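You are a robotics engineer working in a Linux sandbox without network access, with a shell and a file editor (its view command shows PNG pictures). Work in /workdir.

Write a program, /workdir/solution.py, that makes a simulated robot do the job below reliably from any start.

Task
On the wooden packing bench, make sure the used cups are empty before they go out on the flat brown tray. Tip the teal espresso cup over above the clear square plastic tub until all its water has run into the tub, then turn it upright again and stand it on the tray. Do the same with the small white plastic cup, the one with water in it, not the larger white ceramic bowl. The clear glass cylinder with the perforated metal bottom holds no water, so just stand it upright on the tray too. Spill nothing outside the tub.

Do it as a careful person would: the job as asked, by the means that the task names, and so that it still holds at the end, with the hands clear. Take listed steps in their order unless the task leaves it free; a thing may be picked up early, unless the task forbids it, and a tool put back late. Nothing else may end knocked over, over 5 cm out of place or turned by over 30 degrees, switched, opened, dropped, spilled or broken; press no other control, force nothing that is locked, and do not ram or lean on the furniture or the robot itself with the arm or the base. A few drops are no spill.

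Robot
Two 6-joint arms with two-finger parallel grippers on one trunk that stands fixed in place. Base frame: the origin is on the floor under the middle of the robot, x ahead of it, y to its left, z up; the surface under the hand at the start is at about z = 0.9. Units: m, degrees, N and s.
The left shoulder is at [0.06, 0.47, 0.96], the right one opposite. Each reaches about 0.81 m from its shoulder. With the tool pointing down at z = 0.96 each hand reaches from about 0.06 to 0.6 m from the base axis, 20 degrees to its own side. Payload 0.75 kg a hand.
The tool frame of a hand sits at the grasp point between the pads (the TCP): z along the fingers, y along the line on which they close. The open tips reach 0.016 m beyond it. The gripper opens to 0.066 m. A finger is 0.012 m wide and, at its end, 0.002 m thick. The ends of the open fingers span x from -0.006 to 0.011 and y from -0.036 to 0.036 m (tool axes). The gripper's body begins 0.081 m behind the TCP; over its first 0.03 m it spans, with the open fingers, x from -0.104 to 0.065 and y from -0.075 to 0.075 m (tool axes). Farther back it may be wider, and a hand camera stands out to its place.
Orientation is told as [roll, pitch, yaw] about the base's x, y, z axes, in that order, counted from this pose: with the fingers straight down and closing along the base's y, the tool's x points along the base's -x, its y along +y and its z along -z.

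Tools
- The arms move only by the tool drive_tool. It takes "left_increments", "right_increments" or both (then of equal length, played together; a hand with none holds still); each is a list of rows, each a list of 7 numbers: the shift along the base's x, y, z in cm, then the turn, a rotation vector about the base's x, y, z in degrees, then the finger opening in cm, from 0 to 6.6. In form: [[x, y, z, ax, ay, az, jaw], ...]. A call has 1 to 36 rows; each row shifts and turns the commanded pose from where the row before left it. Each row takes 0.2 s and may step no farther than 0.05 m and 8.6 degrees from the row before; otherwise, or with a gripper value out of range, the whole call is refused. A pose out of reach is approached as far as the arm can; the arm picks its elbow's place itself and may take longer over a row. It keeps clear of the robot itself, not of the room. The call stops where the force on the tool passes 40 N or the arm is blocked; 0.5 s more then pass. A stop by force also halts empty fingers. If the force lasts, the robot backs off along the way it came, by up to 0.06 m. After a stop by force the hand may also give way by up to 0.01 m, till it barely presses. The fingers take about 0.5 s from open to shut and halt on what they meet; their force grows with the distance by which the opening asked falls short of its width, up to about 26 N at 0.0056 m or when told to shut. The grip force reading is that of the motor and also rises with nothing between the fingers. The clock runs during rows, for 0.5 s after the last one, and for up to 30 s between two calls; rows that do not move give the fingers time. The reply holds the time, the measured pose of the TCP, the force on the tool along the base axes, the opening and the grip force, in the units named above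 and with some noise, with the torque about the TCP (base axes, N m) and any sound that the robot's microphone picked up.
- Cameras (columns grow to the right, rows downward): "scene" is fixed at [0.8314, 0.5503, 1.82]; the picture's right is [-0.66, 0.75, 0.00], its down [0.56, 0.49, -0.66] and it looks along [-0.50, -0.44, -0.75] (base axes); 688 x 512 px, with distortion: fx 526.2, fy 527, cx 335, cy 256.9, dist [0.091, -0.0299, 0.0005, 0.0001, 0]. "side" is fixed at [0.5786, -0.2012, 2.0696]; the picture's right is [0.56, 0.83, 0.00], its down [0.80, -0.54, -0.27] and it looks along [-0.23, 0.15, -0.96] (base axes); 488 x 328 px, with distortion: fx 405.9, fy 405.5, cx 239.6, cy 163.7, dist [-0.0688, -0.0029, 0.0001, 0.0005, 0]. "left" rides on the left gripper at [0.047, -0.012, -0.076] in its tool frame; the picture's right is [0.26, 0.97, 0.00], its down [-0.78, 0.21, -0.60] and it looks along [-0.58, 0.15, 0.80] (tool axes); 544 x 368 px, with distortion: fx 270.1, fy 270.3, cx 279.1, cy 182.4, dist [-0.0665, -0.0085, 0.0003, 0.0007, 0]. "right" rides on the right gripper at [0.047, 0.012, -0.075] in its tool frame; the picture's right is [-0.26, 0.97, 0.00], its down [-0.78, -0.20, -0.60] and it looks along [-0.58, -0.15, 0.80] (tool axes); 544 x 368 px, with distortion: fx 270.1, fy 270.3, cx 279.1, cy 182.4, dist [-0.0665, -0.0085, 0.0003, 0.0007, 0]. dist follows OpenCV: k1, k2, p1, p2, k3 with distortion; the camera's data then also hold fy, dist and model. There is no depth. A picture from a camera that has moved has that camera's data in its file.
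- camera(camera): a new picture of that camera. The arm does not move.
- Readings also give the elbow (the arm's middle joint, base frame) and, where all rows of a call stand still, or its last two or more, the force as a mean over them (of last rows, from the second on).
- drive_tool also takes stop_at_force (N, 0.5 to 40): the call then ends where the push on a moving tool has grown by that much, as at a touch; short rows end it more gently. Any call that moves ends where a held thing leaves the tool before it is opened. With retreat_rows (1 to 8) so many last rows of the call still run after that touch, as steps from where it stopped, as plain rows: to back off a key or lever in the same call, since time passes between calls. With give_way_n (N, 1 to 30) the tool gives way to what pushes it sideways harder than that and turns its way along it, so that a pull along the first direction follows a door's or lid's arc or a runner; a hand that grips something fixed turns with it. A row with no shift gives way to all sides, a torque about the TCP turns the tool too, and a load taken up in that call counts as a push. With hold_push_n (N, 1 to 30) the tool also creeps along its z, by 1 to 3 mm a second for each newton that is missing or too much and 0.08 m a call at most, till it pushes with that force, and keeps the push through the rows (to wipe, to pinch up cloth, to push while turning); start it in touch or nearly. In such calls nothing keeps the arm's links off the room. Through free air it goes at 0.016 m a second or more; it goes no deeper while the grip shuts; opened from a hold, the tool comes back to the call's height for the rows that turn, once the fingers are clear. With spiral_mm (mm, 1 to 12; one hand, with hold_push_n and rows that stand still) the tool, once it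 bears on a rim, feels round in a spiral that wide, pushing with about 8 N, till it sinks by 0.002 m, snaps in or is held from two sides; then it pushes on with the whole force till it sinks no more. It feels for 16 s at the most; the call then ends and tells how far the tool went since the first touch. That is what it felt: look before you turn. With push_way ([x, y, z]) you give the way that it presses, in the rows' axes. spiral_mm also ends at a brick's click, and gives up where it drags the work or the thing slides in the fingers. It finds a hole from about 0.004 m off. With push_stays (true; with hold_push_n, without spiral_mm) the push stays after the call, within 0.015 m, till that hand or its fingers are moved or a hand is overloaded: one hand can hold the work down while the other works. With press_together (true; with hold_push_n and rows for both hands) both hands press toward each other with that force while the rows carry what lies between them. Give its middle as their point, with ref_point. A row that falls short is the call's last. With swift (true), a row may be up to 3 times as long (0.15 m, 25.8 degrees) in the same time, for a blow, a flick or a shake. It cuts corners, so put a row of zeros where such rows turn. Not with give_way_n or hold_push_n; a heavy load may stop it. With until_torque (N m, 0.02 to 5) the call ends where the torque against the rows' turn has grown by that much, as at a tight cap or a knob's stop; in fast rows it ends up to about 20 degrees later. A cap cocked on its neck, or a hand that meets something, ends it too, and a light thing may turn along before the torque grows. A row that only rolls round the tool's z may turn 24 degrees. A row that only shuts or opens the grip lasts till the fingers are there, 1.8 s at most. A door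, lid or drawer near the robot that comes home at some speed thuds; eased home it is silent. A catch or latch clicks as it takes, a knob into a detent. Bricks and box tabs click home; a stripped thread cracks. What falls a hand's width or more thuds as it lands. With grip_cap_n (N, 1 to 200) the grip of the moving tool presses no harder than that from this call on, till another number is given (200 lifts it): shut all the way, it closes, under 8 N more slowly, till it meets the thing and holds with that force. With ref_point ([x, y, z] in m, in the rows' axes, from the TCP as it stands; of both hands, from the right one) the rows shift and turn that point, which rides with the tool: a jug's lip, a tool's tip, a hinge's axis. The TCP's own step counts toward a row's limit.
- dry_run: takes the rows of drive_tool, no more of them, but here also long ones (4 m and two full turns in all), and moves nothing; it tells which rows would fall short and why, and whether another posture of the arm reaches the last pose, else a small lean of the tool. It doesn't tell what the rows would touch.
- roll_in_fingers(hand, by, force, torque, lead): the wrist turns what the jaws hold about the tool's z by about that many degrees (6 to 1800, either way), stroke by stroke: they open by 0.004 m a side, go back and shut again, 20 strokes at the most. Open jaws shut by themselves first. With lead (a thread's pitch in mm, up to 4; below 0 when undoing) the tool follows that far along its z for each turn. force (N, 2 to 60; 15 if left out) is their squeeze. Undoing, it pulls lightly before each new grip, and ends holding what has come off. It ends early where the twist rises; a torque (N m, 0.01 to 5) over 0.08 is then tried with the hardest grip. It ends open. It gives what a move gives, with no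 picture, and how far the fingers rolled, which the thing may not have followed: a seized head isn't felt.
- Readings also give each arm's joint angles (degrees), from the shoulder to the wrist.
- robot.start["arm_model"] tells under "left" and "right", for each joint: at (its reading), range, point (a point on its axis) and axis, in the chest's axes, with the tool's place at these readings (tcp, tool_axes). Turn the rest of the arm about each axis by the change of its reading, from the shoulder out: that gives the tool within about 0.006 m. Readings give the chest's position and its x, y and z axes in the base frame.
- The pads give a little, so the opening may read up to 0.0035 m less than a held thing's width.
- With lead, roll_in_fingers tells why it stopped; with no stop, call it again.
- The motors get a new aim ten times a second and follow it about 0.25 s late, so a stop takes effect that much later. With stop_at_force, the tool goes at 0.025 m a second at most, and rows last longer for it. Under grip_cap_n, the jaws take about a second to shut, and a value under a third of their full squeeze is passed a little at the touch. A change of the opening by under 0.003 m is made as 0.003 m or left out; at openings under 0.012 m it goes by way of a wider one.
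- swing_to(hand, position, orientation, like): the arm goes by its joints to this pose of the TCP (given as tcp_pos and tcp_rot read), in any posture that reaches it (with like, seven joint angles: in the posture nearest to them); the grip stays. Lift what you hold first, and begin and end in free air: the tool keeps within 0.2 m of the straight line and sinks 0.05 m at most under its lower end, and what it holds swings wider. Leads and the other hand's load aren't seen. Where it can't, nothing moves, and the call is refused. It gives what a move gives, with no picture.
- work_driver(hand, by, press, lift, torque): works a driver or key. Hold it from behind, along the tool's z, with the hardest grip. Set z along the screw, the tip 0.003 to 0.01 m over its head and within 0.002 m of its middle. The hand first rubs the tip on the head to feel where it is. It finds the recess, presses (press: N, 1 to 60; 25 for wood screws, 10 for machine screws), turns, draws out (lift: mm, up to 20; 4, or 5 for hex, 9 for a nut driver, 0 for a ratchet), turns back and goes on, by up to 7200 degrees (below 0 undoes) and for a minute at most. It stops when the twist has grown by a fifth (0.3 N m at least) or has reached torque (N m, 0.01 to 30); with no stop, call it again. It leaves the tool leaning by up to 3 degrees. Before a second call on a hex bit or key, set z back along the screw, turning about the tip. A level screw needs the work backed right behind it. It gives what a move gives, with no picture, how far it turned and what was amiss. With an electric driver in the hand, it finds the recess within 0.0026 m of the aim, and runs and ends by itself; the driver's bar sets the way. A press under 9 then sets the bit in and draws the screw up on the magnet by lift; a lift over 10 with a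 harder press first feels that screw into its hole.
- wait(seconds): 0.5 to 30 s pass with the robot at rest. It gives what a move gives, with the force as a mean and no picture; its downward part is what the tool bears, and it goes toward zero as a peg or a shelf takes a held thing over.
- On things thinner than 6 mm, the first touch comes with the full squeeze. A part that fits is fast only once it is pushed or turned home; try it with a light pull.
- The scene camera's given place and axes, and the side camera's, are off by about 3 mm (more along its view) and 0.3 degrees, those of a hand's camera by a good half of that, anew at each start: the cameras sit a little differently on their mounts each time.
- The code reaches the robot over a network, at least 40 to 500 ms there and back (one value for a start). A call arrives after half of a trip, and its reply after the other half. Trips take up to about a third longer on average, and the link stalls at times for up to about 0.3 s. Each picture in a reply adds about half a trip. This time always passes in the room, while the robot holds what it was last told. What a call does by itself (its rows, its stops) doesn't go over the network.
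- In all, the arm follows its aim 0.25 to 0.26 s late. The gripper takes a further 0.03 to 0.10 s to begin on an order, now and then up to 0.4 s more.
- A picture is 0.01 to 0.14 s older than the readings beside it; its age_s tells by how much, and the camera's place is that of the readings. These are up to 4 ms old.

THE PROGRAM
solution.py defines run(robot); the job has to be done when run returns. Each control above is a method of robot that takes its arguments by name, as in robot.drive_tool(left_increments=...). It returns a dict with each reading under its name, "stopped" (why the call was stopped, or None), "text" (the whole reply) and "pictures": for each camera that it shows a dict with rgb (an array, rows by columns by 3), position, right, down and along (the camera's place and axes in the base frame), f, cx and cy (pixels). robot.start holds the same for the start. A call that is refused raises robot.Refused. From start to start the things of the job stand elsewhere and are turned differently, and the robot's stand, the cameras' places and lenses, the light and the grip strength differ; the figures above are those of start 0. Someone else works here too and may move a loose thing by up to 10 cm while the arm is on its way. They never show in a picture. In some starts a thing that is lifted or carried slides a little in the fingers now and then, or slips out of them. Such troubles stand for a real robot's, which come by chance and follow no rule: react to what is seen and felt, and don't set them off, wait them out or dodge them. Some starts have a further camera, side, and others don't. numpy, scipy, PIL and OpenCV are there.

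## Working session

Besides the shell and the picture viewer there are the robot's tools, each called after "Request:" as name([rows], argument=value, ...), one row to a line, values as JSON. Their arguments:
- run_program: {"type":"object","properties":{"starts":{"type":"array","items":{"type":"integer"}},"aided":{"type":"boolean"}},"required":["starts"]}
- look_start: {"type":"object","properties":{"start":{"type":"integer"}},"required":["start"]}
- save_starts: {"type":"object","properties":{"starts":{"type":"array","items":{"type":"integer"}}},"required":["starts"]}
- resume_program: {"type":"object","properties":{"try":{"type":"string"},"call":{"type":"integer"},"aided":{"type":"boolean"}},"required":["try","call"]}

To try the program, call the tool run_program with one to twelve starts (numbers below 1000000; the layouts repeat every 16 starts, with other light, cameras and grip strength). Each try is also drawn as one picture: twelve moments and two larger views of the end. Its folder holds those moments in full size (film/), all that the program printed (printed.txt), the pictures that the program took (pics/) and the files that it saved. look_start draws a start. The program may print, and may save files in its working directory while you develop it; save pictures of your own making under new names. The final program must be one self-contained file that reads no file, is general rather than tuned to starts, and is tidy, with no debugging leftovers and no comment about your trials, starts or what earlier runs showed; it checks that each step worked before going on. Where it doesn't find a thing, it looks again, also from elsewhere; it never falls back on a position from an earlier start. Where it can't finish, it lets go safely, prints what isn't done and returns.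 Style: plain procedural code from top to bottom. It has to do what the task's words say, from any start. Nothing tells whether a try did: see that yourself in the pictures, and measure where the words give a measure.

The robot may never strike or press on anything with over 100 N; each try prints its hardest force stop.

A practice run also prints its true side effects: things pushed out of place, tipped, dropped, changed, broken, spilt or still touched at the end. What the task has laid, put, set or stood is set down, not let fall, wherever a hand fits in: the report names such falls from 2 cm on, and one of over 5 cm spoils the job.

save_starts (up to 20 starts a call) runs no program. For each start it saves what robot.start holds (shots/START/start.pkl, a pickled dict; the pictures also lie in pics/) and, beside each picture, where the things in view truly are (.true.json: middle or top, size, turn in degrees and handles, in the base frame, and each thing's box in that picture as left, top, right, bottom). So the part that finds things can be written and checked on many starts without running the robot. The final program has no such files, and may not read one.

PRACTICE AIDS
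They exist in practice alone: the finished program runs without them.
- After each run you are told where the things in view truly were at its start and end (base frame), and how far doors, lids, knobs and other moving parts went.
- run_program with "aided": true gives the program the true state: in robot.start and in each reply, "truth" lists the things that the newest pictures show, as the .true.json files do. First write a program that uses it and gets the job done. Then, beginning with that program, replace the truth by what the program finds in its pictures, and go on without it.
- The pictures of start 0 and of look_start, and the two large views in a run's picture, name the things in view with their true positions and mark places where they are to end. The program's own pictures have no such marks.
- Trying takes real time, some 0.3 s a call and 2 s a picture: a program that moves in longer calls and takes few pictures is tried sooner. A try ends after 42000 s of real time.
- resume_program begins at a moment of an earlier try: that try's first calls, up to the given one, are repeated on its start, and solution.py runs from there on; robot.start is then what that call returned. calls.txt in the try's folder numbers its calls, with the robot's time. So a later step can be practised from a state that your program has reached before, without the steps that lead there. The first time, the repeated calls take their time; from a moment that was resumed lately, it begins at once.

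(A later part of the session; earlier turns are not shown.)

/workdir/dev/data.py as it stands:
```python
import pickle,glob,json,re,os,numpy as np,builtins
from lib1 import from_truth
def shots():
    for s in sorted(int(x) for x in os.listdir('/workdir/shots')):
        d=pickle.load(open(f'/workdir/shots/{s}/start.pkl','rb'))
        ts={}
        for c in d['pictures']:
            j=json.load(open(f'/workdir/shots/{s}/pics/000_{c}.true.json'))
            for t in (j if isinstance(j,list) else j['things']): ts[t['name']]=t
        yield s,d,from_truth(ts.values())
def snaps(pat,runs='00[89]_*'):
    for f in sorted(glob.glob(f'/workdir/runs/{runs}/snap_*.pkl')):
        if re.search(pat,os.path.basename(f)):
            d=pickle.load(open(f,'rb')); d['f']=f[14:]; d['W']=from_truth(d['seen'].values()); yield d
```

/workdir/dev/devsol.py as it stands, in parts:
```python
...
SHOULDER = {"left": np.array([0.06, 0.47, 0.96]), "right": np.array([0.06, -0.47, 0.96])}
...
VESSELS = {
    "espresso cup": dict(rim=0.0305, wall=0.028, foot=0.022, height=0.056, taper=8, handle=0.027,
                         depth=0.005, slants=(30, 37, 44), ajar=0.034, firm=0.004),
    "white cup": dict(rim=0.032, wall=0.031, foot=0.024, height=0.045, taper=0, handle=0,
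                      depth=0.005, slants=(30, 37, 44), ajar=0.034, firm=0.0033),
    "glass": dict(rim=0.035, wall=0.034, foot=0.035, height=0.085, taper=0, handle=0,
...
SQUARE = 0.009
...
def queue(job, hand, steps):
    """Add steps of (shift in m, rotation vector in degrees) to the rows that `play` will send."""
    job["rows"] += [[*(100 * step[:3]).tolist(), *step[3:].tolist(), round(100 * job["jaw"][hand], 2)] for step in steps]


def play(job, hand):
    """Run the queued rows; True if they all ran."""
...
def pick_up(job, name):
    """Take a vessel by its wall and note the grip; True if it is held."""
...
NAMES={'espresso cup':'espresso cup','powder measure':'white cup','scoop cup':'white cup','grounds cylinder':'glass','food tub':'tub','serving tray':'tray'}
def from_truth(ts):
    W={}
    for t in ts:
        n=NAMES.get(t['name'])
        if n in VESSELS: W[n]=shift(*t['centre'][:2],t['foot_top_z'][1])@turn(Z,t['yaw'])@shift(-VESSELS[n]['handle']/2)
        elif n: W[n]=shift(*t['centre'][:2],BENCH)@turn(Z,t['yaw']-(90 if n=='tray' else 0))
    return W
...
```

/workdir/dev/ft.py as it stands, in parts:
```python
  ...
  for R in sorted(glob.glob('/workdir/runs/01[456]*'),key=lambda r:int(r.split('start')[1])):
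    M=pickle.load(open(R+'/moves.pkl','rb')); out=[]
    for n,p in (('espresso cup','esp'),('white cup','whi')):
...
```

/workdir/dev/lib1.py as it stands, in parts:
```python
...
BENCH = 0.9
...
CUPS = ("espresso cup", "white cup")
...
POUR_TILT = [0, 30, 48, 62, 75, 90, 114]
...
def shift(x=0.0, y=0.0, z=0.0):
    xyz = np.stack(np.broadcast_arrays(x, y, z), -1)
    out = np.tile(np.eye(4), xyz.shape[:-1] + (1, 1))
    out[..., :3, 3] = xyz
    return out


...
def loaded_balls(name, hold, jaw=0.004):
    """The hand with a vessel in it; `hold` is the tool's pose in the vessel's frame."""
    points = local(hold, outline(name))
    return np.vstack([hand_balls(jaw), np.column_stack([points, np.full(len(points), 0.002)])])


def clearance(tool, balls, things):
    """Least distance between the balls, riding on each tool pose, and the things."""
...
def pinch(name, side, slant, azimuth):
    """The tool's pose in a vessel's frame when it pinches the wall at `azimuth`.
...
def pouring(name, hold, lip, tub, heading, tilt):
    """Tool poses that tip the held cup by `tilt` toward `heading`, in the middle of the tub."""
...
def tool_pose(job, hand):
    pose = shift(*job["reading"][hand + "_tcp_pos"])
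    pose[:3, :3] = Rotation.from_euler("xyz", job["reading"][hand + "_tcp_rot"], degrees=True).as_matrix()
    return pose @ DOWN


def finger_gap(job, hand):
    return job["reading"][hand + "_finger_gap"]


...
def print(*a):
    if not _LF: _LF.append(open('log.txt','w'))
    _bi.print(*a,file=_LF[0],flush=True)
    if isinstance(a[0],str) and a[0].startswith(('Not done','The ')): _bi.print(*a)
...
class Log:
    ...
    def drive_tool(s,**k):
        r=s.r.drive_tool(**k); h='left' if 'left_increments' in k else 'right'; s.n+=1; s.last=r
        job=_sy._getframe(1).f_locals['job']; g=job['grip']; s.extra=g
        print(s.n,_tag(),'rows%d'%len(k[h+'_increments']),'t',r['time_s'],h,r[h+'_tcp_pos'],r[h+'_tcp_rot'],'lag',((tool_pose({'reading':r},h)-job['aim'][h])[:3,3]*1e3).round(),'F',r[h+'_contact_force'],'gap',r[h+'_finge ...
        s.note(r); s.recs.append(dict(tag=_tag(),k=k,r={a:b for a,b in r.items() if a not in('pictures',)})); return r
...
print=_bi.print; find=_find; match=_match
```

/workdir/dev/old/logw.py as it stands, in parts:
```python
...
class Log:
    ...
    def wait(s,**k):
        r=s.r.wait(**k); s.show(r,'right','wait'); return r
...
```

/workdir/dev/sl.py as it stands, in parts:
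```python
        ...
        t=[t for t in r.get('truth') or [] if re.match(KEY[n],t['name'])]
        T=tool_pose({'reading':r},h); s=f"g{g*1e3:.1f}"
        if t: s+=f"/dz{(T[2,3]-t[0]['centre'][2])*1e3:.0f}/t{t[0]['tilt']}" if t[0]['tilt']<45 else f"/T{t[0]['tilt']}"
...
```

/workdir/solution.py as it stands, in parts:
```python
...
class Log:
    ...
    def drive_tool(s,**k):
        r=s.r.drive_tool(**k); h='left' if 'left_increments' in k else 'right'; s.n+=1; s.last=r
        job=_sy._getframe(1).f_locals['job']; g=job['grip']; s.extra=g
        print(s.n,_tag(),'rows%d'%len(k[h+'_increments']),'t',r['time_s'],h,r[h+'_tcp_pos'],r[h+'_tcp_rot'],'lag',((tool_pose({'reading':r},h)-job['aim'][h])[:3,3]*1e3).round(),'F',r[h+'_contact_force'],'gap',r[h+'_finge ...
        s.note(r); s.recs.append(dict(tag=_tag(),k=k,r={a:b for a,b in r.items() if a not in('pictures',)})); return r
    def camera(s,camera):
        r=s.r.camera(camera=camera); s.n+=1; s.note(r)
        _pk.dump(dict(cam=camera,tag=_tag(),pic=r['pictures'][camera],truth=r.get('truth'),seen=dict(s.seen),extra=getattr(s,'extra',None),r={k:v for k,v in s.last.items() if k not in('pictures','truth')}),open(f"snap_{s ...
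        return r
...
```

View /workdir/runs/017_start135/film.png

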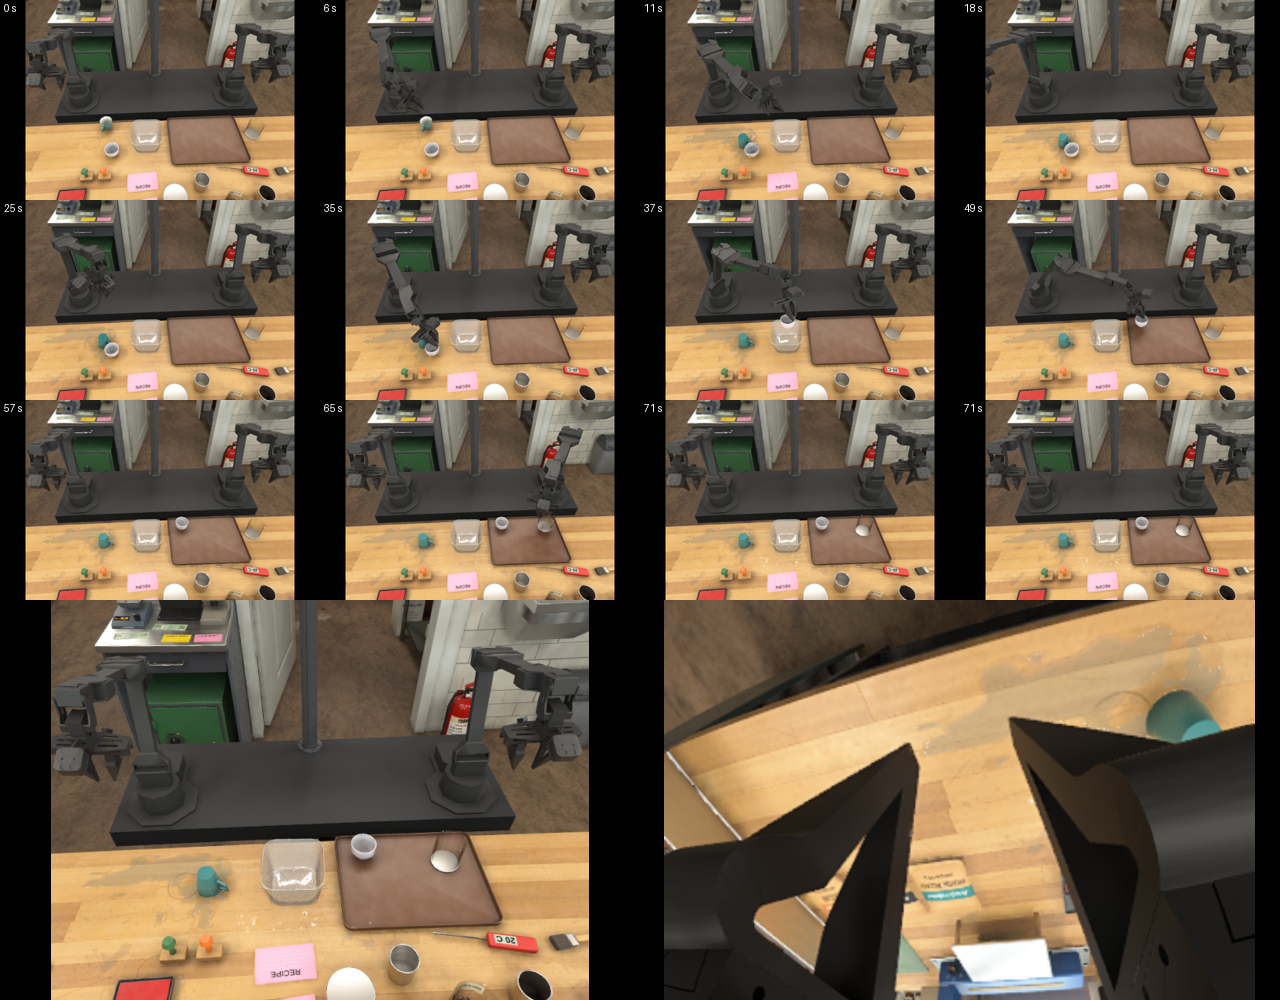

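```bash
cd /workdir/dev; cat > gf.py <<'E'
from data import *
from lib1 import *
import sys
for R in sorted(glob.glob('/workdir/runs/01[4679]*')+glob.glob('/workdir/runs/02*'),key=lambda r:(int(r.split('start')[1])%16,r)):
    if not os.path.exists(R+'/moves.pkl'): continue
    M=pickle.load(open(R+'/moves.pkl','rb')); line={}
    for m in M:
        h='left' if 'left_increments' in m['k'] else 'right'; r=m['r']; n=m['tag'][:3]
        if n not in ('esp','whi','gla'): continue
        g=r[h+'_finger_gap']
        if g>.012: continue
        T=tool_pose({'reading':r},h)
        if n not in line: line[n]=[f"sl{np.degrees(np.arccos(-T[2,2])):.0f} F{r[h+'_gripper_force']:.0f}"]
        line[n].append(f"{g*1e3:.1f}"+('!' if r['stopped'] else ''))
    s=int(R.split('start')[1])
    print(f'L{s%16:<2}',os.path.basename(R).replace('_start',':').ljust(8),' | '.join((n[0]+' '+' '.join(v[:6])).ljust(32) for n,v in line.items()))
E
python3 gf.py; python3 - <<'E'
import pickle,numpy as np
np.set_printoptions(precision=1,suppress=True,linewidth=200)
for R,i in(('017_start135',2),('017_start141',None)):
    M=pickle.load(open(f'/workdir/runs/{R}/moves.pkl','rb'))
    m=[m for m in M if m['r']['stopped']][0]
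    print(np.array(list(m['k'].values())[0]).cumsum(0)[:,:6]); print(m['r']['text'][:900])
E
```

```text
L0  014:96   e sl32 F33 5.0 4.3 4.2 3.7       | w sl30 F33 5.8 5.8 5.8 5.8       | g sl11 F33 2.2 2.2              
L0  016:112  e sl32 F32 5.7 4.7 4.2 3.6       | w sl30 F32 5.3 5.3 5.3 5.3       | g sl11 F32 4.0 4.0              
L0  017:144  e sl31 F33 6.2 6.2 6.2 6.2       | w sl31 F33 5.9 5.9 5.9 5.9       | g sl10 F33 4.3 4.1              
L1  014:97   e sl31 F32 5.8 5.8 5.8 5.4       | w sl30 F32 4.1 3.7 3.7 3.7       | g sl10 F32 2.4 2.4              
L1  016:113  e sl31 F21 4.5 4.5 4.5 3.5       | g sl10 F21 2.5 2.5              
L1  017:113  e sl31 F20 5.7 5.0 5.0 5.0       | w sl31 F21 4.5 3.2 3.2 3.0       | g sl10 F21 3.0 3.0              
L2  014:98   e sl32 F33 7.0 6.6 6.6 6.5       | w sl31 F33 4.4 3.9 3.7 3.7       | g sl10 F33 4.1 3.7              
L2  016:18   e sl31 F33 7.2 6.5 6.0 6.0       | w sl31 F33 6.0 6.0 6.0 6.0       | g sl10 F33 3.1 2.9              
L2  017:130  e sl31 F33 7.6 6.8 6.8 6.5       | w sl30 F33 6.8 6.5 6.5 6.5       | g sl10 F32 4.3 4.0              
L3  014:99   e sl31 F33 3.7 3.6 3.5 3.5       | w sl30 F33 3.6 3.5 3.5 2.0       | g sl11 F33 2.2 2.2              
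L3  017:131  e sl31 F32 4.5 4.4 4.3 4.2       | w sl30 F32 4.4 4.0 4.0 4.0       | g sl10 F33 3.5 3.4              
L4  014:100  e sl32 F26 7.6 6.0 6.0 5.6       | w sl31 F26 5.8 5.6 5.6 5.6       | g sl10 F26 4.4 4.4              
L5  014:101  e sl32 F21 3.6 4.0 3.6 3.6       | w sl30 F21 4.7 4.3 4.3 4.3       | g sl11 F21 4.3 4.3              
L5  017:133  e sl31 F23 6.4 4.9 4.8 3.5       | w sl30 F23 4.3 2.8 2.1 1.8       | g sl10 F23 4.6 4.5              
L6  014:102  e sl32 F33 5.9 5.9 5.9 5.9       | w sl31 F33 3.0 2.0 2.0 1.7       | g sl11 F33 2.3 2.3              
L6  016:6    e sl31 F20 5.1 5.1 4.8 4.8       | w sl31 F20 3.0 2.8 2.8 2.8       | g sl11 F20 2.3 2.3              
L7  014:103  e sl45 F24 5.7 5.7 5.6 5.6       | w sl37 F24 6.2 5.7 5.5 3.4       | g sl10 F24 2.5 2.4              
L7  016:23   e sl45 F33 5.7 4.6 0.0!          | w sl29 F33 1.6 1.9 1.6 1.6 1.6   | g sl11 F33 2.2 2.2              
L7  016:7    e sl45 F28 5.5 5.5 5.5 5.3       | w sl37 F28 5.3 5.1 4.8 4.6       | g sl10 F28 4.4 4.4              
L7  017:135  e sl45 F33 7.3 0.0!              | w sl38 F34 3.5 5.5 5.1 5.1 5.1   | g sl10 F33 2.2 2.2              
L7  017:23   e sl45 F33 7.3 6.2 5.9 5.9       | w sl37 F33 6.2 5.7 3.0 3.0       | g sl10 F33 2.7 2.7              
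L8  014:104  e sl31 F21 6.2 6.2 6.2 6.2       | w sl30 F21 6.8 5.9 5.3 5.3       | g sl11 F21 4.0 4.0              
L8  017:136  e sl31 F25 6.1 6.1 6.1 6.1       | w sl31 F25 3.6 2.5 2.5 2.5       | g sl10 F25 3.0 3.0              
L9  014:105  e sl31 F33 7.0 6.7 6.7 6.7       | w sl31 F33 7.6 6.7 6.7 6.5       | g sl11 F33 3.0 3.0              
L10 014:106  e sl31 F33 3.6 3.6 3.4 3.4       | w sl31 F33 4.7 4.7 4.7 4.7       | g sl10 F33 2.1 2.1              
L10 016:10   e sl32 F22 4.0 4.0 3.8 3.8       | w sl30 F22 4.9 4.9 4.9 4.9       | g sl10 F22 2.3 2.3              
L11 014:107  e sl32 F31 5.6 5.2 5.2 5.0       | w sl31 F30 10.6 4.0 4.0 3.8 3.8  | g sl11 F30 2.8 2.8              
L11 017:139  e sl32 F24 7.7 6.7 5.7 5.5       | w sl31 F24 5.0 3.5 3.2 3.2       | g sl11 F24 4.5 4.0              
L12 016:12   e sl31 F22 6.2 0.0! 5.5 5.5 5.5  | w sl30 F21 6.6 5.9 5.9 5.9       | g sl10 F16 0.0 2.7 2.7          
L12 016:124  e sl32 F33 6.2 5.6 5.6 5.6       | w sl31 F33 4.2 3.6 3.4 2.8       | g sl11 F33 4.5 4.5              
L13 016:125  e sl31 F32 4.1 4.1 3.7 3.7 3.7   | w sl30 F32 5.4 5.4 5.4 5.4       | g sl10 F32 4.1 3.7              
L13 017:141  e sl31 F32 6.3 5.9 5.7 5.6 5.6   | w sl30 F33 6.0 6.0 6.0 5.8       | g sl11 F33 2.2 0.0! 0.0         
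L14 016:126  e sl31 F33 5.3 4.7 4.7 4.7       | w sl30 F33 5.7 4.2 4.2 4.0       | g sl11 F33 2.5 2.5              
L14 017:142  e sl31 F30 5.2 5.2 4.8 4.8       | w sl31 F30 5.2 4.8 4.8 4.8       | g sl11 F30 3.0 3.0              
L15 016:127  e sl38 F26 6.3 6.2 6.0 6.0       | w sl30 F25 5.3 4.8 4.8 4.8       | g sl10 F25 2.6 2.3              
L15 017:143  e sl38 F29 7.1 5.3 5.2 5.2       | w sl30 F29 5.8 3.8 3.8 2.9       | g sl11 F29 2.6 2.3              
[[ 0.   0.   1.3  0.   0.   0. ]
 [ 0.5  1.1  2.7 -0.  -0.   1.4]
 [ 1.6  3.3  4.3  0.   0.   4.2]
 [ 2.8  6.   5.7  0.   0.   7.7]
 [ 3.7  7.9  8.2  0.  -0.  10.1]
 [ 4.3  9.2 11.6 -0.   0.  11.8]
 [ 5.2 11.1 14.  -0.  -0.  14.2]
 [ 6.5 13.7 15.  -0.   0.  17.6]
 [ 8.  17.  14.8 -0.   0.  21.9]
 [ 9.1 19.2 14.5 -0.  -0.  24.7]
 [ 9.6 20.3 14.3  0.  -0.  26.1]]
time_s: 11.3
left_tcp_pos: [0.3004, 0.4696, 1.1582]
left_tcp_rot: [0.0, 0.4, 0.1]
left_contact_force: [-0.5, 0.2, -0.6]
left_ft_torque: [0.04, -0.14, 0.02]
left_finger_gap: 0.066
left_gripper_force: 0.1
left_joint angles: [0.1, -19.3, 0.0, 90.8, 0.0, 108.9, 0.2]
left_elbow: [0.0168, 0.4699, 1.263]
right_tcp_pos: [0.3913, -0.0876, 1.0983]
right_tcp_rot: [-10.2, -43.7, 107.7]
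right_contact_force: [7.5, 4.6, 5.6]
right_ft_torque: [-0.03, 0.22, 0.14]
right_finger_gap: 0.0
right_gripper_force: 26.2
right_joint angles: [35.6, 11.2, 0.0, 79.3, 39.9, 67.5, -76.5]
right_elbow: [0.155, -0.4019, 1.2429]
right joints allow a turn about the tool's z of: [250.0, -90.0]
chest position: [-0.0001, 0.0001, 0.96]
chest axes: [[1.0, 0.0, 0.0], [0.0, 1.0, 0.0], [0.0, 0.0, 1.0]]
stopped in row 10 (right hand): the held thing left the tool; the commanded pose is now the measured one
[[  0.    0.    1.2   0.    0.    0. ]
 [ -0.2  -0.4   2.9  -0.    0.   -1.6]
 [ -0.5  -1.3   4.7  -0.    0.   -5.7]
 [ -1.2  -2.9   5.2  -0.   -0.  -12.3]
 [ -1.9  -4.7   5.2  -0.    0.  -20. ]
 [ -2.7  -6.4   5.2  -0.   -0.  -27.6]
 [ -3.4  -8.2   5.1  -0.    0.  -35.3]
 [ -4.1  -9.8   4.7  -0.    0.  -42. ]
 [ -4.5 -10.8   4.3  -0.   -0.  -46.2]
 [ -4.6 -11.2   3.9  -0.   -0.  -47.9]]
time_s: 62.2
left_tcp_pos: [0.3884, 0.1071, 1.024]
left_tcp_rot: [-0.1, -9.8, -63.4]
left_contact_force: [7.5, -7.6, 5.6]
left_ft_torque: [0.3, 0.34, -0.02]
left_finger_gap: 0.0
left_gripper_force: 25.8
left_joint angles: [46.7, 19.6, 0.0, 70.7, 2.9, 80.4, -17.0]
left_elbow: [0.168, 0.3561, 1.223]
right_tcp_pos: [0.2991, -0.4682, 1.1597]
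right_tcp_rot: [0.3, 0.3, -0.1]
right_contact_force: [-0.9, -1.3, -2.6]
right_ft_torque: [0.06, -0.31, 0.01]
right_finger_gap: 0.0338
right_gripper_force: 0.0
right_joint angles: [0.2, -19.4, 0.0, 90.6, 0.3, 109.1, 0.3]
right_elbow: [0.016, -0.47, 1.2632]
left joints allow a turn about the tool's z of: [150.0, -190.0]
chest position: [-0.0, -0.0001, 0.9599]
chest axes: [[1.0, 0.0, 0.0], [0.0, 1.0, 0.0], [0.0, 0.0, 1.0]]
stopped in row 7 (left hand): the held thing left the tool; the commanded pose is now the measured one
```

```bash
cd /workdir; head -12 runs/017_start135/calls.txt | cut -c1-200; python3 - <<'E'
import pickle
M=pickle.load(open('/workdir/runs/017_start135/moves.pkl','rb'))
rows=[[round(x,3) for x in r] for r in M[2]['k']['right_increments']]
open('/workdir/solution.py','w').write('''
ROWS=%r
def run(robot):
    def show(r):
        t=[t for t in r.get('truth') or [] if t['name']=='espresso cup']
        print(r['time_s'],r['right_tcp_pos'],r['right_finger_gap'],r['stopped'],[(q['centre'],q['yaw'],q['tilt'],q['foot_top_z']) for q in t])
    show(robot.start); robot.camera(camera='right')
    for i,row in enumerate(ROWS):
        r=robot.drive_tool(right_increments=[row]); show(r)
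        if i in(1,4,7): robot.camera(camera='right')
        if r['stopped']: break
    show(robot.wait(seconds=1)); robot.camera(camera='right')
'''%rows)
E
```

```text
1 5.4 s drive_tool
2 5.5 s camera
3 5.7 s camera
4 5.8 s camera
5 8.3 s drive_tool
6 11.3 s drive_tool
7 13.7 s drive_tool
8 13.8 s camera
9 13.9 s camera
10 14.0 s camera
11 17.9 s drive_tool
12 17.9 s camera
```

Request:
resume_program(try="017_start135", call=5, aided=true)

```text
start 135: the program ran to its end; ended at 16 s after 12 calls; force stops 0; side effects: spilled 12 ml or g; espresso cup was dropped, not set down; something was spilt; picture: runs/018_start135/film.png
truly, at the start (base frame, m): espresso cup middle [0.343, -0.276, 0.928], turned -20.0 degrees; food tub middle [0.439, -0.067, 0.947], turned 88.0 degrees; serving tray middle [0.43, 0.22, 0.908], turned 90.0 degrees; powder measure middle [0.487, -0.229, 0.923], turned 68.0 degrees; grounds cylinder middle [0.409, 0.46, 0.942], turned -154.0 degrees; bench brush middle [0.6, 0.57, 0.907], turned -82.0 degrees; probe thermometer middle [0.599, 0.343, 0.909], turned -100.0 degrees; passed stamp middle [0.6, -0.325, 0.935], turned -90.0 degrees; decaf stamp middle [0.6, -0.25, 0.935], turned -90.0 degrees
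truly, at the end (base frame, m): espresso cup middle [0.337, -0.138, 0.928], turned 4.0 degrees; food tub middle [0.438, -0.063, 0.947], turned 86.0 degrees; serving tray middle [0.43, 0.22, 0.908], turned 90.0 degrees; powder measure middle [0.487, -0.229, 0.923], turned 68.0 degrees; grounds cylinder middle [0.409, 0.46, 0.942], turned -154.0 degrees; decaf stamp middle [0.6, -0.25, 0.935], turned -90.0 degrees; passed stamp middle [0.6, -0.325, 0.935], turned -90.0 degrees; index card middle [0.63, -0.09, 0.901], turned -87.0 degrees; bench brush middle [0.6, 0.57, 0.907], turned -82.0 degrees; probe thermometer middle [0.599, 0.343, 0.909], turned -100.0 degrees; index card middle [0.74, -0.09, 0.901], turned -84.0 degrees; ink pad middle [0.72, -0.37, 0.908], turned -90.0 degrees
8.3 [0.3063, -0.2697, 0.9615] 0.0073 None [([0.342, -0.277, 0.93], -22.0, 3, [0.899, 0.961])]
9.2 [0.3042, -0.271, 0.9619] 0.007 None [([0.339, -0.279, 0.929], -21.0, 1, [0.9, 0.958])]
10.0 [0.3075, -0.2623, 0.9776] 0.007 None [([0.343, -0.269, 0.944], -20.0, 1, [0.915, 0.973])]
10.9 [0.3177, -0.2397, 0.9963] 0.007 None [([0.354, -0.245, 0.963], -17.0, 2, [0.933, 0.992])]
11.6 [0.3301, -0.2135, 1.0086] 0.007 None [([0.367, -0.216, 0.975], -14.0, 2, [0.945, 1.004])]
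12.4 [0.3403, -0.1946, 1.0339] 0.007 None [([0.378, -0.196, 0.999], -11.0, 1, [0.97, 1.029])]
13.3 [0.3468, -0.1805, 1.0671] 0.0092 None [([0.379, -0.172, 1.019], -1.0, 20, [0.975, 1.064])]
14.7 [0.352, -0.1684, 1.0846] 0.0 stopped in row 1 (right hand): the held thing left the tool; the commanded pose is now the measured one [([0.337, -0.138, 0.928], 4.0, 0, [0.9, 0.956])]
16.3 [0.3526, -0.1691, 1.0839] 0.0 None [([0.337, -0.138, 0.928], 4.0, 0, [0.9, 0.956])]
```

```bash
cd /workdir; ls runs/018_start135 runs/018_start135/pics runs/018_start135/film; cp dev/devsol.py solution.py; python3 - <<'E'
import glob
from PIL import Image
import numpy as np
fs=sorted(glob.glob('/workdir/runs/018_start135/pics/*right.png')); print(fs)
ims=[np.array(Image.open(f).convert('RGB')) for f in fs][-4:]
Image.fromarray(np.vstack([np.hstack(ims[:2]),np.hstack(ims[2:4])])).save('/workdir/dev/m1.png')
E
```

```text
runs/018_start135:
calls.txt
film
film.png
pics
printed.txt
solution.py

runs/018_start135/film:
00_0s.png
01_0s.png
02_5s.png
03_5s.png
04_5s.png
05_11s.png
06_11s.png
07_16s.png
08_16s.png
09_16s.png
10_16s.png
11_16s.png

runs/018_start135/pics:
007_right.json
007_right.png
010_right.json
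010_right.png
015_right.json
015_right.png
020_right.json
020_right.png
['/workdir/runs/018_start135/pics/007_right.png', '/workdir/runs/018_start135/pics/010_right.png', '/workdir/runs/018_start135/pics/015_right.png', '/workdir/runs/018_start135/pics/020_right.png']
```

View /workdir/dev/m1.png

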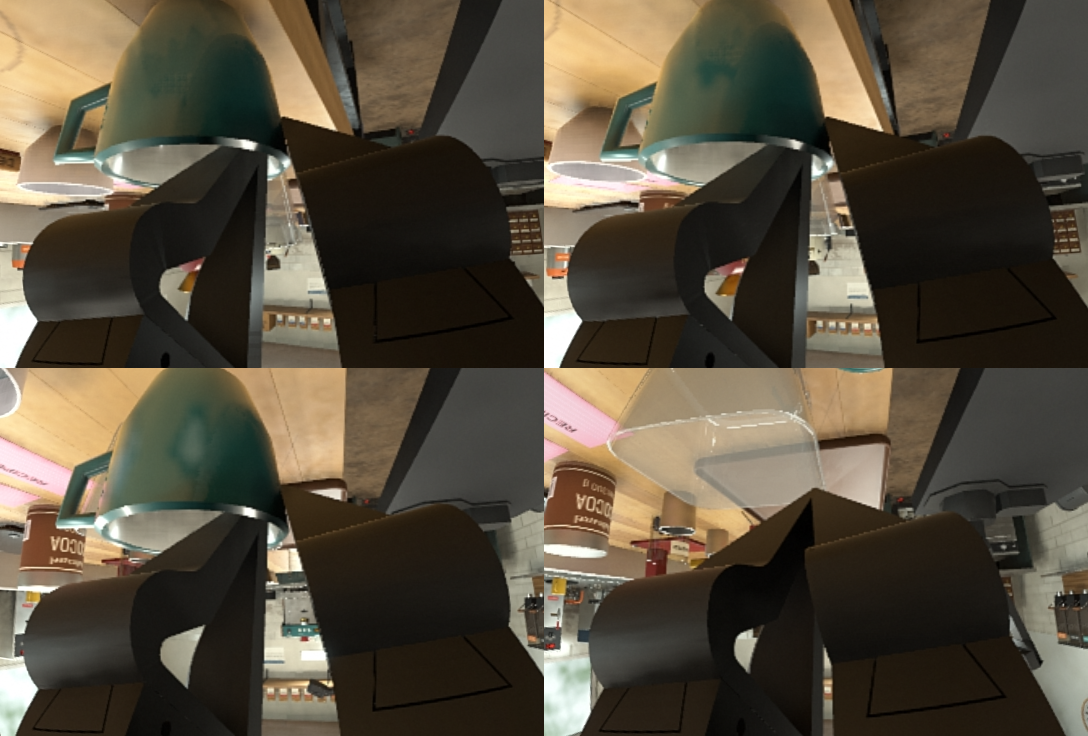

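View /workdir/runs/018_start135/film.png

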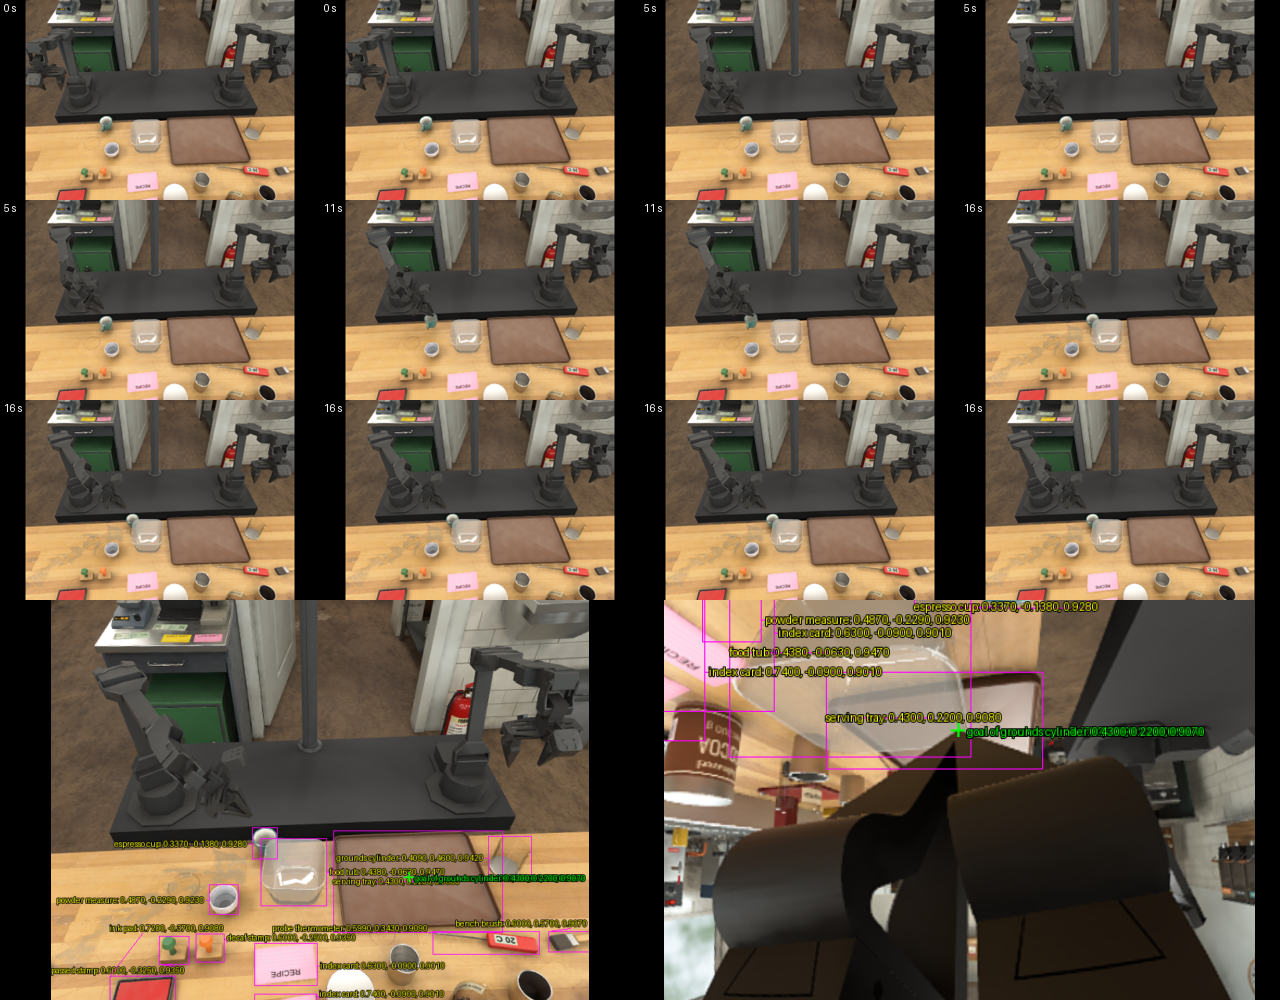

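```bash
cd /workdir/dev; cat > exp_hold.py <<'E'

def run(robot):
    job = dict(robot=robot, reading=robot.start, rows=[], jaw=dict.fromkeys(SHOULDER, 0.066), grip=None, things={}, full=[], stood=[],views={},fixed=['scene'])
    job["home"] = {hand: tool_pose(job, hand) for hand in SHOULDER}; job["aim"] = dict(job["home"])
    job['reading']=robot.camera(camera='scene'); job['things']=from_truth(job['reading']['truth']); job['reading']=robot.start
    VESSELS[NAME].update(slants=(SLANT,),depth=DEPTH); global SQUARE; SQUARE=.0115
    _bi.print(pick_up(job,NAME)); h=job['grip']['hand']
    def show():
        r=job['reading']; T=tool_pose(job,h); t=[t for t in r.get('truth') or [] if NAMES.get(t['name'])==NAME]
        _bi.print(r['time_s'],(T[:3,3]*1e3).round(),r[h+'_finger_gap'],r[h+'_gripper_force'],[(((np.array(q['centre'])-T[:3,3])*1e3).round().tolist(),q['yaw'],q['tilt']) for q in t],r['stopped'] or '')
    show(); robot.camera(camera=h)
    for step in STEPS:
        queue(job,h,np.array([[*step,0,0,0]])); ok=play(job,h); show()
        if not ok: break
    robot.camera(camera=h)
E
(cat devsol.py; echo "NAME='espresso cup'; SLANT=30; DEPTH=.005; STEPS=[(0,0,.02)]*7+[(0,-.03,0)]*4+[(0,.03,0)]*4+[(0,-.03,0)]*4"; cat exp_hold.py) > ../solution.py
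```

```text
(no output)
```

Request:
resume_program(try="017_start135", call=1, aided=true)

```text
start 135: the program ran to its end; ended at 20 s after 16 calls; force stops 0; side effects: espresso cup tipped; spilled 20 ml or g; espresso cup was dropped, not set down; something was spilt; picture: runs/019_start135/film.png
truly, at the start (base frame, m): espresso cup middle [0.343, -0.276, 0.928], turned -20.0 degrees; food tub middle [0.439, -0.067, 0.947], turned 88.0 degrees; serving tray middle [0.43, 0.22, 0.908], turned 90.0 degrees; powder measure middle [0.487, -0.229, 0.923], turned 68.0 degrees; grounds cylinder middle [0.409, 0.46, 0.942], turned -154.0 degrees; bench brush middle [0.6, 0.57, 0.907], turned -82.0 degrees; probe thermometer middle [0.599, 0.343, 0.909], turned -100.0 degrees; passed stamp middle [0.6, -0.325, 0.935], turned -90.0 degrees; decaf stamp middle [0.6, -0.25, 0.935], turned -90.0 degrees
truly, at the end (base frame, m): espresso cup middle [0.329, -0.411, 0.934], turned -5.0 degrees; food tub middle [0.439, -0.067, 0.947], turned 88.0 degrees; serving tray middle [0.43, 0.22, 0.908], turned 90.0 degrees; powder measure middle [0.487, -0.229, 0.923], turned 68.0 degrees; grounds cylinder middle [0.409, 0.46, 0.942], turned -154.0 degrees; passed stamp middle [0.6, -0.325, 0.935], turned -90.0 degrees; decaf stamp middle [0.6, -0.25, 0.935], turned -90.0 degrees; bench brush middle [0.6, 0.57, 0.907], turned -82.0 degrees; probe thermometer middle [0.599, 0.343, 0.909], turned -100.0 degrees; ink pad middle [0.72, -0.37, 0.908], turned -90.0 degrees
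True
11.5 [ 324. -298.  949.] 0.0068 33.4 [([16.0, 26.0, -19.0], -10.0, 4)] 
12.4 [ 321. -301.  953.] 0.0068 33.4 [([16.0, 25.0, -20.0], -10.0, 3)] 
13.2 [ 322. -301.  972.] 0.0068 32.9 [([16.0, 24.0, -19.0], -11.0, 4)] 
14.0 [ 322. -301.  991.] 0.0068 33.1 [([17.0, 24.0, -19.0], -11.0, 4)] 
14.7 [ 323. -300. 1012.] 0.0068 33.3 [([16.0, 23.0, -20.0], -11.0, 4)] 
15.5 [ 324. -299. 1031.] 0.0068 32.3 [([16.0, 23.0, -19.0], -11.0, 4)] 
16.3 [ 324. -299. 1052.] 0.0068 33.3 [([17.0, 23.0, -20.0], -11.0, 4)] 
17.1 [ 324. -299. 1072.] 0.0068 33.5 [([17.0, 23.0, -20.0], -11.0, 4)] 
17.8 [ 325. -325. 1079.] 0.0068 32.8 [([17.0, 23.0, -20.0], -11.0, 4)] 
18.6 [ 326. -355. 1078.] 0.0068 32.6 [([16.0, 22.0, -20.0], -11.0, 4)] 
20.0 [ 326. -386. 1080.] 0.0 25.9 [([5.0, -24.0, -146.0], -4.0, 73)] stopped in row 1 (right hand): the held thing left the tool; the commanded pose is now the measured one
```

```bash
cd /workdir/dev; (cat devsol.py; echo "NAME='espresso cup'; SLANT=10; DEPTH=.015; STEPS=[(0,0,.04)]*3+[(0,-.015,0)]*10+[(0,.03,0)]*5+[(0,-.03,0)]*5"; cat exp_hold.py) > ../solution.py
```

```text
(no output)
```

Request:
resume_program(try="017_start135", call=1, aided=true)

```text
start 135: the program ran to its end; ended at 30 s after 29 calls; force stops 0; side effects: espresso cup is still touched; picture: runs/020_start135/film.png
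truly, at the start (base frame, m): espresso cup middle [0.343, -0.276, 0.928], turned -20.0 degrees; food tub middle [0.439, -0.067, 0.947], turned 88.0 degrees; serving tray middle [0.43, 0.22, 0.908], turned 90.0 degrees; powder measure middle [0.487, -0.229, 0.923], turned 68.0 degrees; grounds cylinder middle [0.409, 0.46, 0.942], turned -154.0 degrees; bench brush middle [0.6, 0.57, 0.907], turned -82.0 degrees; probe thermometer middle [0.599, 0.343, 0.909], turned -100.0 degrees; passed stamp middle [0.6, -0.325, 0.935], turned -90.0 degrees; decaf stamp middle [0.6, -0.25, 0.935], turned -90.0 degrees
truly, at the end (base frame, m): espresso cup middle [0.342, -0.42, 1.024], turned -8.0 degrees; food tub middle [0.439, -0.067, 0.947], turned 88.0 degrees; serving tray middle [0.43, 0.22, 0.908], turned 90.0 degrees; powder measure middle [0.487, -0.229, 0.923], turned 68.0 degrees; grounds cylinder middle [0.409, 0.46, 0.942], turned -154.0 degrees; passed stamp middle [0.6, -0.325, 0.935], turned -90.0 degrees; decaf stamp middle [0.6, -0.25, 0.935], turned -90.0 degrees; bench brush middle [0.6, 0.57, 0.907], turned -82.0 degrees; probe thermometer middle [0.599, 0.343, 0.909], turned -100.0 degrees; ink pad middle [0.72, -0.37, 0.908], turned -90.0 degrees; sample pouch middle [0.67, -0.63, 0.906]
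True
11.8 [ 327. -295.  943.] 0.0048 33.4 [([14.0, 23.0, -13.0], -13.0, 3)] 
12.7 [ 323. -298.  966.] 0.0046 33.4 [([14.0, 22.0, -14.0], -13.0, 2)] 
13.5 [ 325. -296. 1006.] 0.0046 32.6 [([15.0, 22.0, -15.0], -13.0, 2)] 
14.3 [ 326. -295. 1044.] 0.0046 33.1 [([14.0, 21.0, -15.0], -13.0, 2)] 
15.1 [ 329. -307. 1051.] 0.0046 33.3 [([15.0, 22.0, -14.0], -13.0, 2)] 
15.8 [ 329. -322. 1052.] 0.0046 32.3 [([15.0, 21.0, -14.0], -13.0, 3)] 
16.6 [ 329. -337. 1053.] 0.0046 33.4 [([14.0, 21.0, -14.0], -13.0, 2)] 
17.4 [ 329. -354. 1054.] 0.0046 32.7 [([14.0, 22.0, -15.0], -13.0, 2)] 
18.2 [ 330. -368. 1053.] 0.0046 33.1 [([14.0, 21.0, -14.0], -13.0, 2)] 
18.9 [ 330. -383. 1053.] 0.0046 32.5 [([14.0, 21.0, -15.0], -13.0, 2)] 
19.7 [ 330. -398. 1054.] 0.0042 33.0 [([12.0, 24.0, -31.0], -8.0, 1)] 
20.5 [ 331. -414. 1054.] 0.0037 33.0 [([11.0, 24.0, -31.0], -8.0, 1)] 
21.3 [ 331. -431. 1054.] 0.0037 33.0 [([10.0, 25.0, -31.0], -8.0, 2)] 
22.1 [ 331. -446. 1054.] 0.0037 32.9 [([10.0, 24.0, -31.0], -8.0, 2)] 
22.8 [ 327. -418. 1054.] 0.0037 33.5 [([11.0, 24.0, -31.0], -8.0, 2)] 
23.6 [ 323. -389. 1055.] 0.0037 33.1 [([12.0, 24.0, -31.0], -8.0, 1)] 
24.4 [ 324. -360. 1056.] 0.0037 32.3 [([13.0, 24.0, -31.0], -8.0, 1)] 
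25.2 [ 324. -328. 1056.] 0.0037 32.7 [([14.0, 24.0, -30.0], -8.0, 1)] 
25.9 [ 324. -299. 1056.] 0.0037 32.6 [([15.0, 25.0, -30.0], -8.0, 1)] 
26.7 [ 331. -322. 1053.] 0.0037 33.1 [([13.0, 25.0, -31.0], -7.0, 1)] 
27.5 [ 331. -352. 1054.] 0.0037 32.8 [([13.0, 24.0, -32.0], -8.0, 1)] 
28.3 [ 332. -383. 1054.] 0.0037 32.0 [([12.0, 24.0, -31.0], -7.0, 1)] 
29.0 [ 332. -414. 1055.] 0.0037 33.6 [([11.0, 24.0, -31.0], -8.0, 2)] 
29.8 [ 331. -444. 1055.] 0.0037 32.7 [([11.0, 24.0, -31.0], -8.0, 2)]
```

```bash
cd /workdir/dev; cp devsol.py ../solution.py; cat tp.py; cat tb.py | head -40; cat zs.py | head -30
```

```text
from data import *
from lib1 import *
import sys,time
S=[int(a) for a in sys.argv[1:]] or range(16)
def reach(h,T): return np.linalg.norm(T[...,:3,3]-HAND*T[...,:3,2]-SHOULDER[h],axis=-1).max()
for s,d,W in shots():
    if s not in S: continue
    t0=time.time(); out=[]
    todo=list(VESSELS)
    for n in VESSELS:
        todo.remove(n); h=hand_for(W[n]); full=n!='glass'; kf=[nearest_spot(k,W) for k in todo]
        hold,lip=plan_pinch(h,n,W,full,kf,[]); O={k:v for k,v in W.items() if k!=n}; G=W[n]@hold
        sl=np.degrees(np.arccos(-hold[2,2])); txt=f"{n[:3]} sl{sl:.0f} r{reach(h,G@shift(z=-.065)):.2f} c{clearance(G,hand_balls(.034),O)*1e3:.0f}"
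        if full:
            c,path=plan_pour(h,n,hold,lip,O); txt+=f" pour{lip} {c:.0f} r{reach(h,shift(z=.012)@path):.3f} c{clearance(path,loaded_balls(n,hold),O).min()*1e3:.0f}"
        c,P=plan_stand(h,n,hold,O,kf); W[n]=P@np.linalg.inv(hold)
        m=TRAY_HALF-abs(local(W['tray'],W[n][:3,3])[:2])-VESSELS[n]['foot']
        out.append(txt+f" stand {c:.0f} r{reach(h,shift(z=.035)@P):.3f} c{clearance(P,loaded_balls(n,hold,.034),O)*1e3:.0f} m{m.min()*1e3:.0f}")
    print(s,' | '.join(out),'%.1fs'%(time.time()-t0))
from data import *
import sys
cur=None
for d in snaps('_scene_',sys.argv[1]):
    run=d['f'].split('/')[0]
    t=[t for t in d['truth'] if t['name']=='food tub']
    if run!=cur: print('\n',run,end=' '); cur=run; last=None
    if t:
        t=t[0]; k=(t['centre'],t['yaw'],t['tilt'])
        if k!=last: print(d['tag'],k,end='; '); last=k
from train import *
ims=[]
for n in sys.argv[1].split(','):
  n={'e':'espresso cup','w':'white cup','g':'glass'}[n]
  for d in list(snaps(('left' if n=='glass' else 'right')+'_'+n[:3]+'-'+(sys.argv[3] if len(sys.argv)>3 else 'closein.pkl'),sys.argv[2])):
    v=as_view(d['cam'],d['pic']); P=d['W'][n]
    F=find(n,[v],P[:2,3],(.035,.035),{},.66,0,RISES[n])
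    im=np.ascontiguousarray(v['rgb'][...,::-1])
    if F is None: print(d['f'],'none'); F=P
    sc=match(n,[v],mkgrid(P[:2,3],.09,.09),np.zeros(1),RISES[n])[0,:,0,20:-20,20:-20].max((1,2))
    print(d['f'][9:12],n[:3],((F-P)[:3,3]*1e3).round(),sc.round(2))
    u,w=project(v,F[:3,3]-[0,0,.018]); S=170 if n!='glass' else 240; k=310/S
    im=cv2.resize(cv2.getRectSubPix(im,(S,S),(float(u),float(w))),(310,310),interpolation=cv2.INTER_CUBIC)
    for c in (circle(LOOKS[n][0][1],0,30),circle(LOOKS[n][1][1],-VESSELS[n]['height']+.004,30)):
        for x,y in zip(*project(v,apply(F,c))): cv2.circle(im,(int((x-u)*k+155),int((y-w)*k+155)),1,(0,255,0),-1)
    im=im[::-1,::-1].copy(); cv2.putText(im,d['f'][9:12]+' %.0f'%((F-P)[2,3]*1e3),(4,16),0,.55,(0,255,255),2); ims.append(im)
while len(ims)%6: ims.append(0*ims[0])
cv2.imwrite('m1.png',np.vstack([np.hstack(ims[i:i+6]) for i in range(0,len(ims),6)]))
```

```bash
cd /workdir/dev; cat > dp.py <<'E'
# clearance to the tub at each pour tilt, best heading, for slant/depth/lip; and raise needed for the present clearance
from data import *
from lib1 import *
import lib1
tub={'tub':shift(.45,-.2,BENCH)}; H=np.arange(0,90,7.5)
for n in CUPS:
  for lip in (120,90):
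    for sl,dep in((30,.005),(30,.015),(25,.014),(20,.013),(15,.013),(10,.013)):
        VESSELS[n].update(slants=(sl,),depth=dep); hold=pinch(n,1,sl,180.); B=loaded_balls(n,hold)
        T=pouring(n,hold,lip,tub['tub'],H,np.array(POUR_TILT)[:,None]); c=clearance(T,B,tub)
        up=np.arange(0,.08,.002); cu=np.array([clearance(shift(z=u)@T,B,tub).max(1) for u in up])
        print(n[:3],lip,sl,dep,'best',(c.max(1)*1e3).round().astype(int),'worst',(c.min(1)*1e3).round().astype(int),'raise22',(up[(cu>=.022).argmax(0)]*1e3).astype(int),'tool z tilt',np.degrees(np.arccos(-T[:,0,2,2])).round().astype(int))
E
python3 dp.py
```

```text
esp 120 30 0.005 best [50 29 26 27 27 29 29] worst [48 16 13 14 18 25 14] raise22 [0 0 0 0 0 0 0] tool z tilt [31 11 22 35 47 62 85]
esp 120 30 0.015 best [50 29 26 27 29 30 24] worst [48 16 13 14 18 22 12] raise22 [0 0 0 0 0 0 0] tool z tilt [31 11 22 35 47 62 85]
esp 120 25 0.014 best [50 29 26 27 27 29 20] worst [48 16 13 14 18 19  6] raise22 [0 0 0 0 0 0 4] tool z tilt [26 10 25 38 51 65 89]
esp 120 20 0.013 best [50 29 26 26 24 26 17] worst [48 16 13 14 17 15  1] raise22 [ 0  0  0  0  0  0 12] tool z tilt [21 11 28 42 54 69 93]
esp 120 15 0.013 best [50 29 26 23 21 22 13] worst [48 16 13 14 14 12 -5] raise22 [ 0  0  0  0  2  0 22] tool z tilt [17 13 31 45 58 73 97]
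esp 120 10 0.013 best [50 29 26 20 18 18 10] worst [48 16 13 12 10  9 -8] raise22 [ 0  0  0  4  6  6 30] tool z tilt [ 13  17  35  49  62  77 101]
esp 90 30 0.005 best [54 26 25 22 23 28 34] worst [52 24 18 14 17 25 33] raise22 [0 0 0 0 0 0 0] tool z tilt [31  4 18 31 44 59 83]
esp 90 30 0.015 best [54 26 23 22 23 30 38] worst [52 21 16 14 17 26 31] raise22 [0 0 0 2 0 0 0] tool z tilt [31  4 18 31 44 59 83]
esp 90 25 0.014 best [54 26 23 19 21 25 33] worst [52 21 15 12 15 23 25] raise22 [0 0 0 4 2 0 0] tool z tilt [26  6 23 36 49 64 88]
esp 90 20 0.013 best [54 26 23 17 17 21 28] worst [52 21 14  9 12 19 20] raise22 [0 0 0 8 6 2 0] tool z tilt [21 11 28 41 54 69 93]
esp 90 15 0.013 best [54 26 21 14 13 17 24] worst [52 21 13  7  9 14 13] raise22 [ 0  0  4 12 10  6  0] tool z tilt [17 15 33 46 59 74 98]
esp 90 10 0.013 best [54 26 18 11  9 12 19] worst [52 21 11  4  5 10  5] raise22 [ 0  0  6 14 16 12 12] tool z tilt [ 13  20  38  51  64  79 103]
whi 120 30 0.005 best [61 34 32 33 32 32 22] worst [60 32 31 29 23 20  9] raise22 [0 0 0 0 0 0 0] tool z tilt [30 18 28 40 52 66 89]
whi 120 30 0.015 best [61 34 32 27 25 26 18] worst [60 32 31 24 18 16  9] raise22 [0 0 0 0 0 0 6] tool z tilt [30 18 28 40 52 66 89]
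whi 120 25 0.014 best [61 34 32 24 23 23 13] worst [60 32 31 20 14 11  1] raise22 [ 0  0  0  0  0  0 14] tool z tilt [25 17 30 43 55 70 93]
whi 120 20 0.013 best [61 34 32 23 21 20  8] worst [60 32 31 16 10  6 -6] raise22 [ 0  0  0  0  2  4 24] tool z tilt [20 18 33 47 59 74 97]
whi 120 15 0.013 best [61 34 31 20 19 18  3] worst [ 60  32  30  12   5   2 -13] raise22 [ 0  0  0  4  6 10 36] tool z tilt [ 15  20  37  50  63  78 102]
whi 120 10 0.013 best [61 34 28 18 17 16 -1] worst [ 60  32  26   7   1  -2 -19] raise22 [ 0  0  0  8 10 18 44] tool z tilt [ 10  23  40  54  67  82 106]
whi 90 30 0.005 best [68 36 35 30 29 32 34] worst [67 34 28 23 24 28 25] raise22 [0 0 0 0 0 0 0] tool z tilt [30  3 18 32 45 60 84]
whi 90 30 0.015 best [68 36 34 30 30 35 35] worst [67 31 27 24 24 29 19] raise22 [0 0 0 0 0 0 0] tool z tilt [30  3 18 32 45 60 84]
whi 90 25 0.014 best [68 36 33 28 27 30 29] worst [67 31 27 21 20 25 12] raise22 [0 0 0 0 0 0 0] tool z tilt [25  6 23 37 50 65 89]
whi 90 20 0.013 best [68 36 31 25 23 26 24] worst [67 32 25 18 16 21  6] raise22 [0 0 0 0 0 0 0] tool z tilt [20 10 28 42 55 70 94]
whi 90 15 0.013 best [68 36 29 21 20 22 17] worst [67 32 23 14 12 16  3] raise22 [ 0  0  0  2  4  2 76] tool z tilt [15 15 33 47 60 75 99]
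whi 90 10 0.013 best [68 36 27 17 16 17 10] worst [67 31 20 10  8 12  0] raise22 [0 0 0 8 8 6 0] tool z tilt [ 10  20  38  52  65  80 104]
```

```bash
cd /workdir/dev; sed -i 's/SQUARE=.0115/SQUARE=.015; globals()["holding"]=lambda job,hand: .0008<finger_gap(job,hand)<.016/' exp_hold.py; (cat devsol.py; echo "NAME='espresso cup'; SLANT=30; DEPTH=.014; STEPS=[(0,0,.04)]*2+[(0,-.03,0)]*5+[(0,.045,0)]*3+[(0,-.045,0)]*3"; cat exp_hold.py) > ../solution.py
```

```text
(no output)
```

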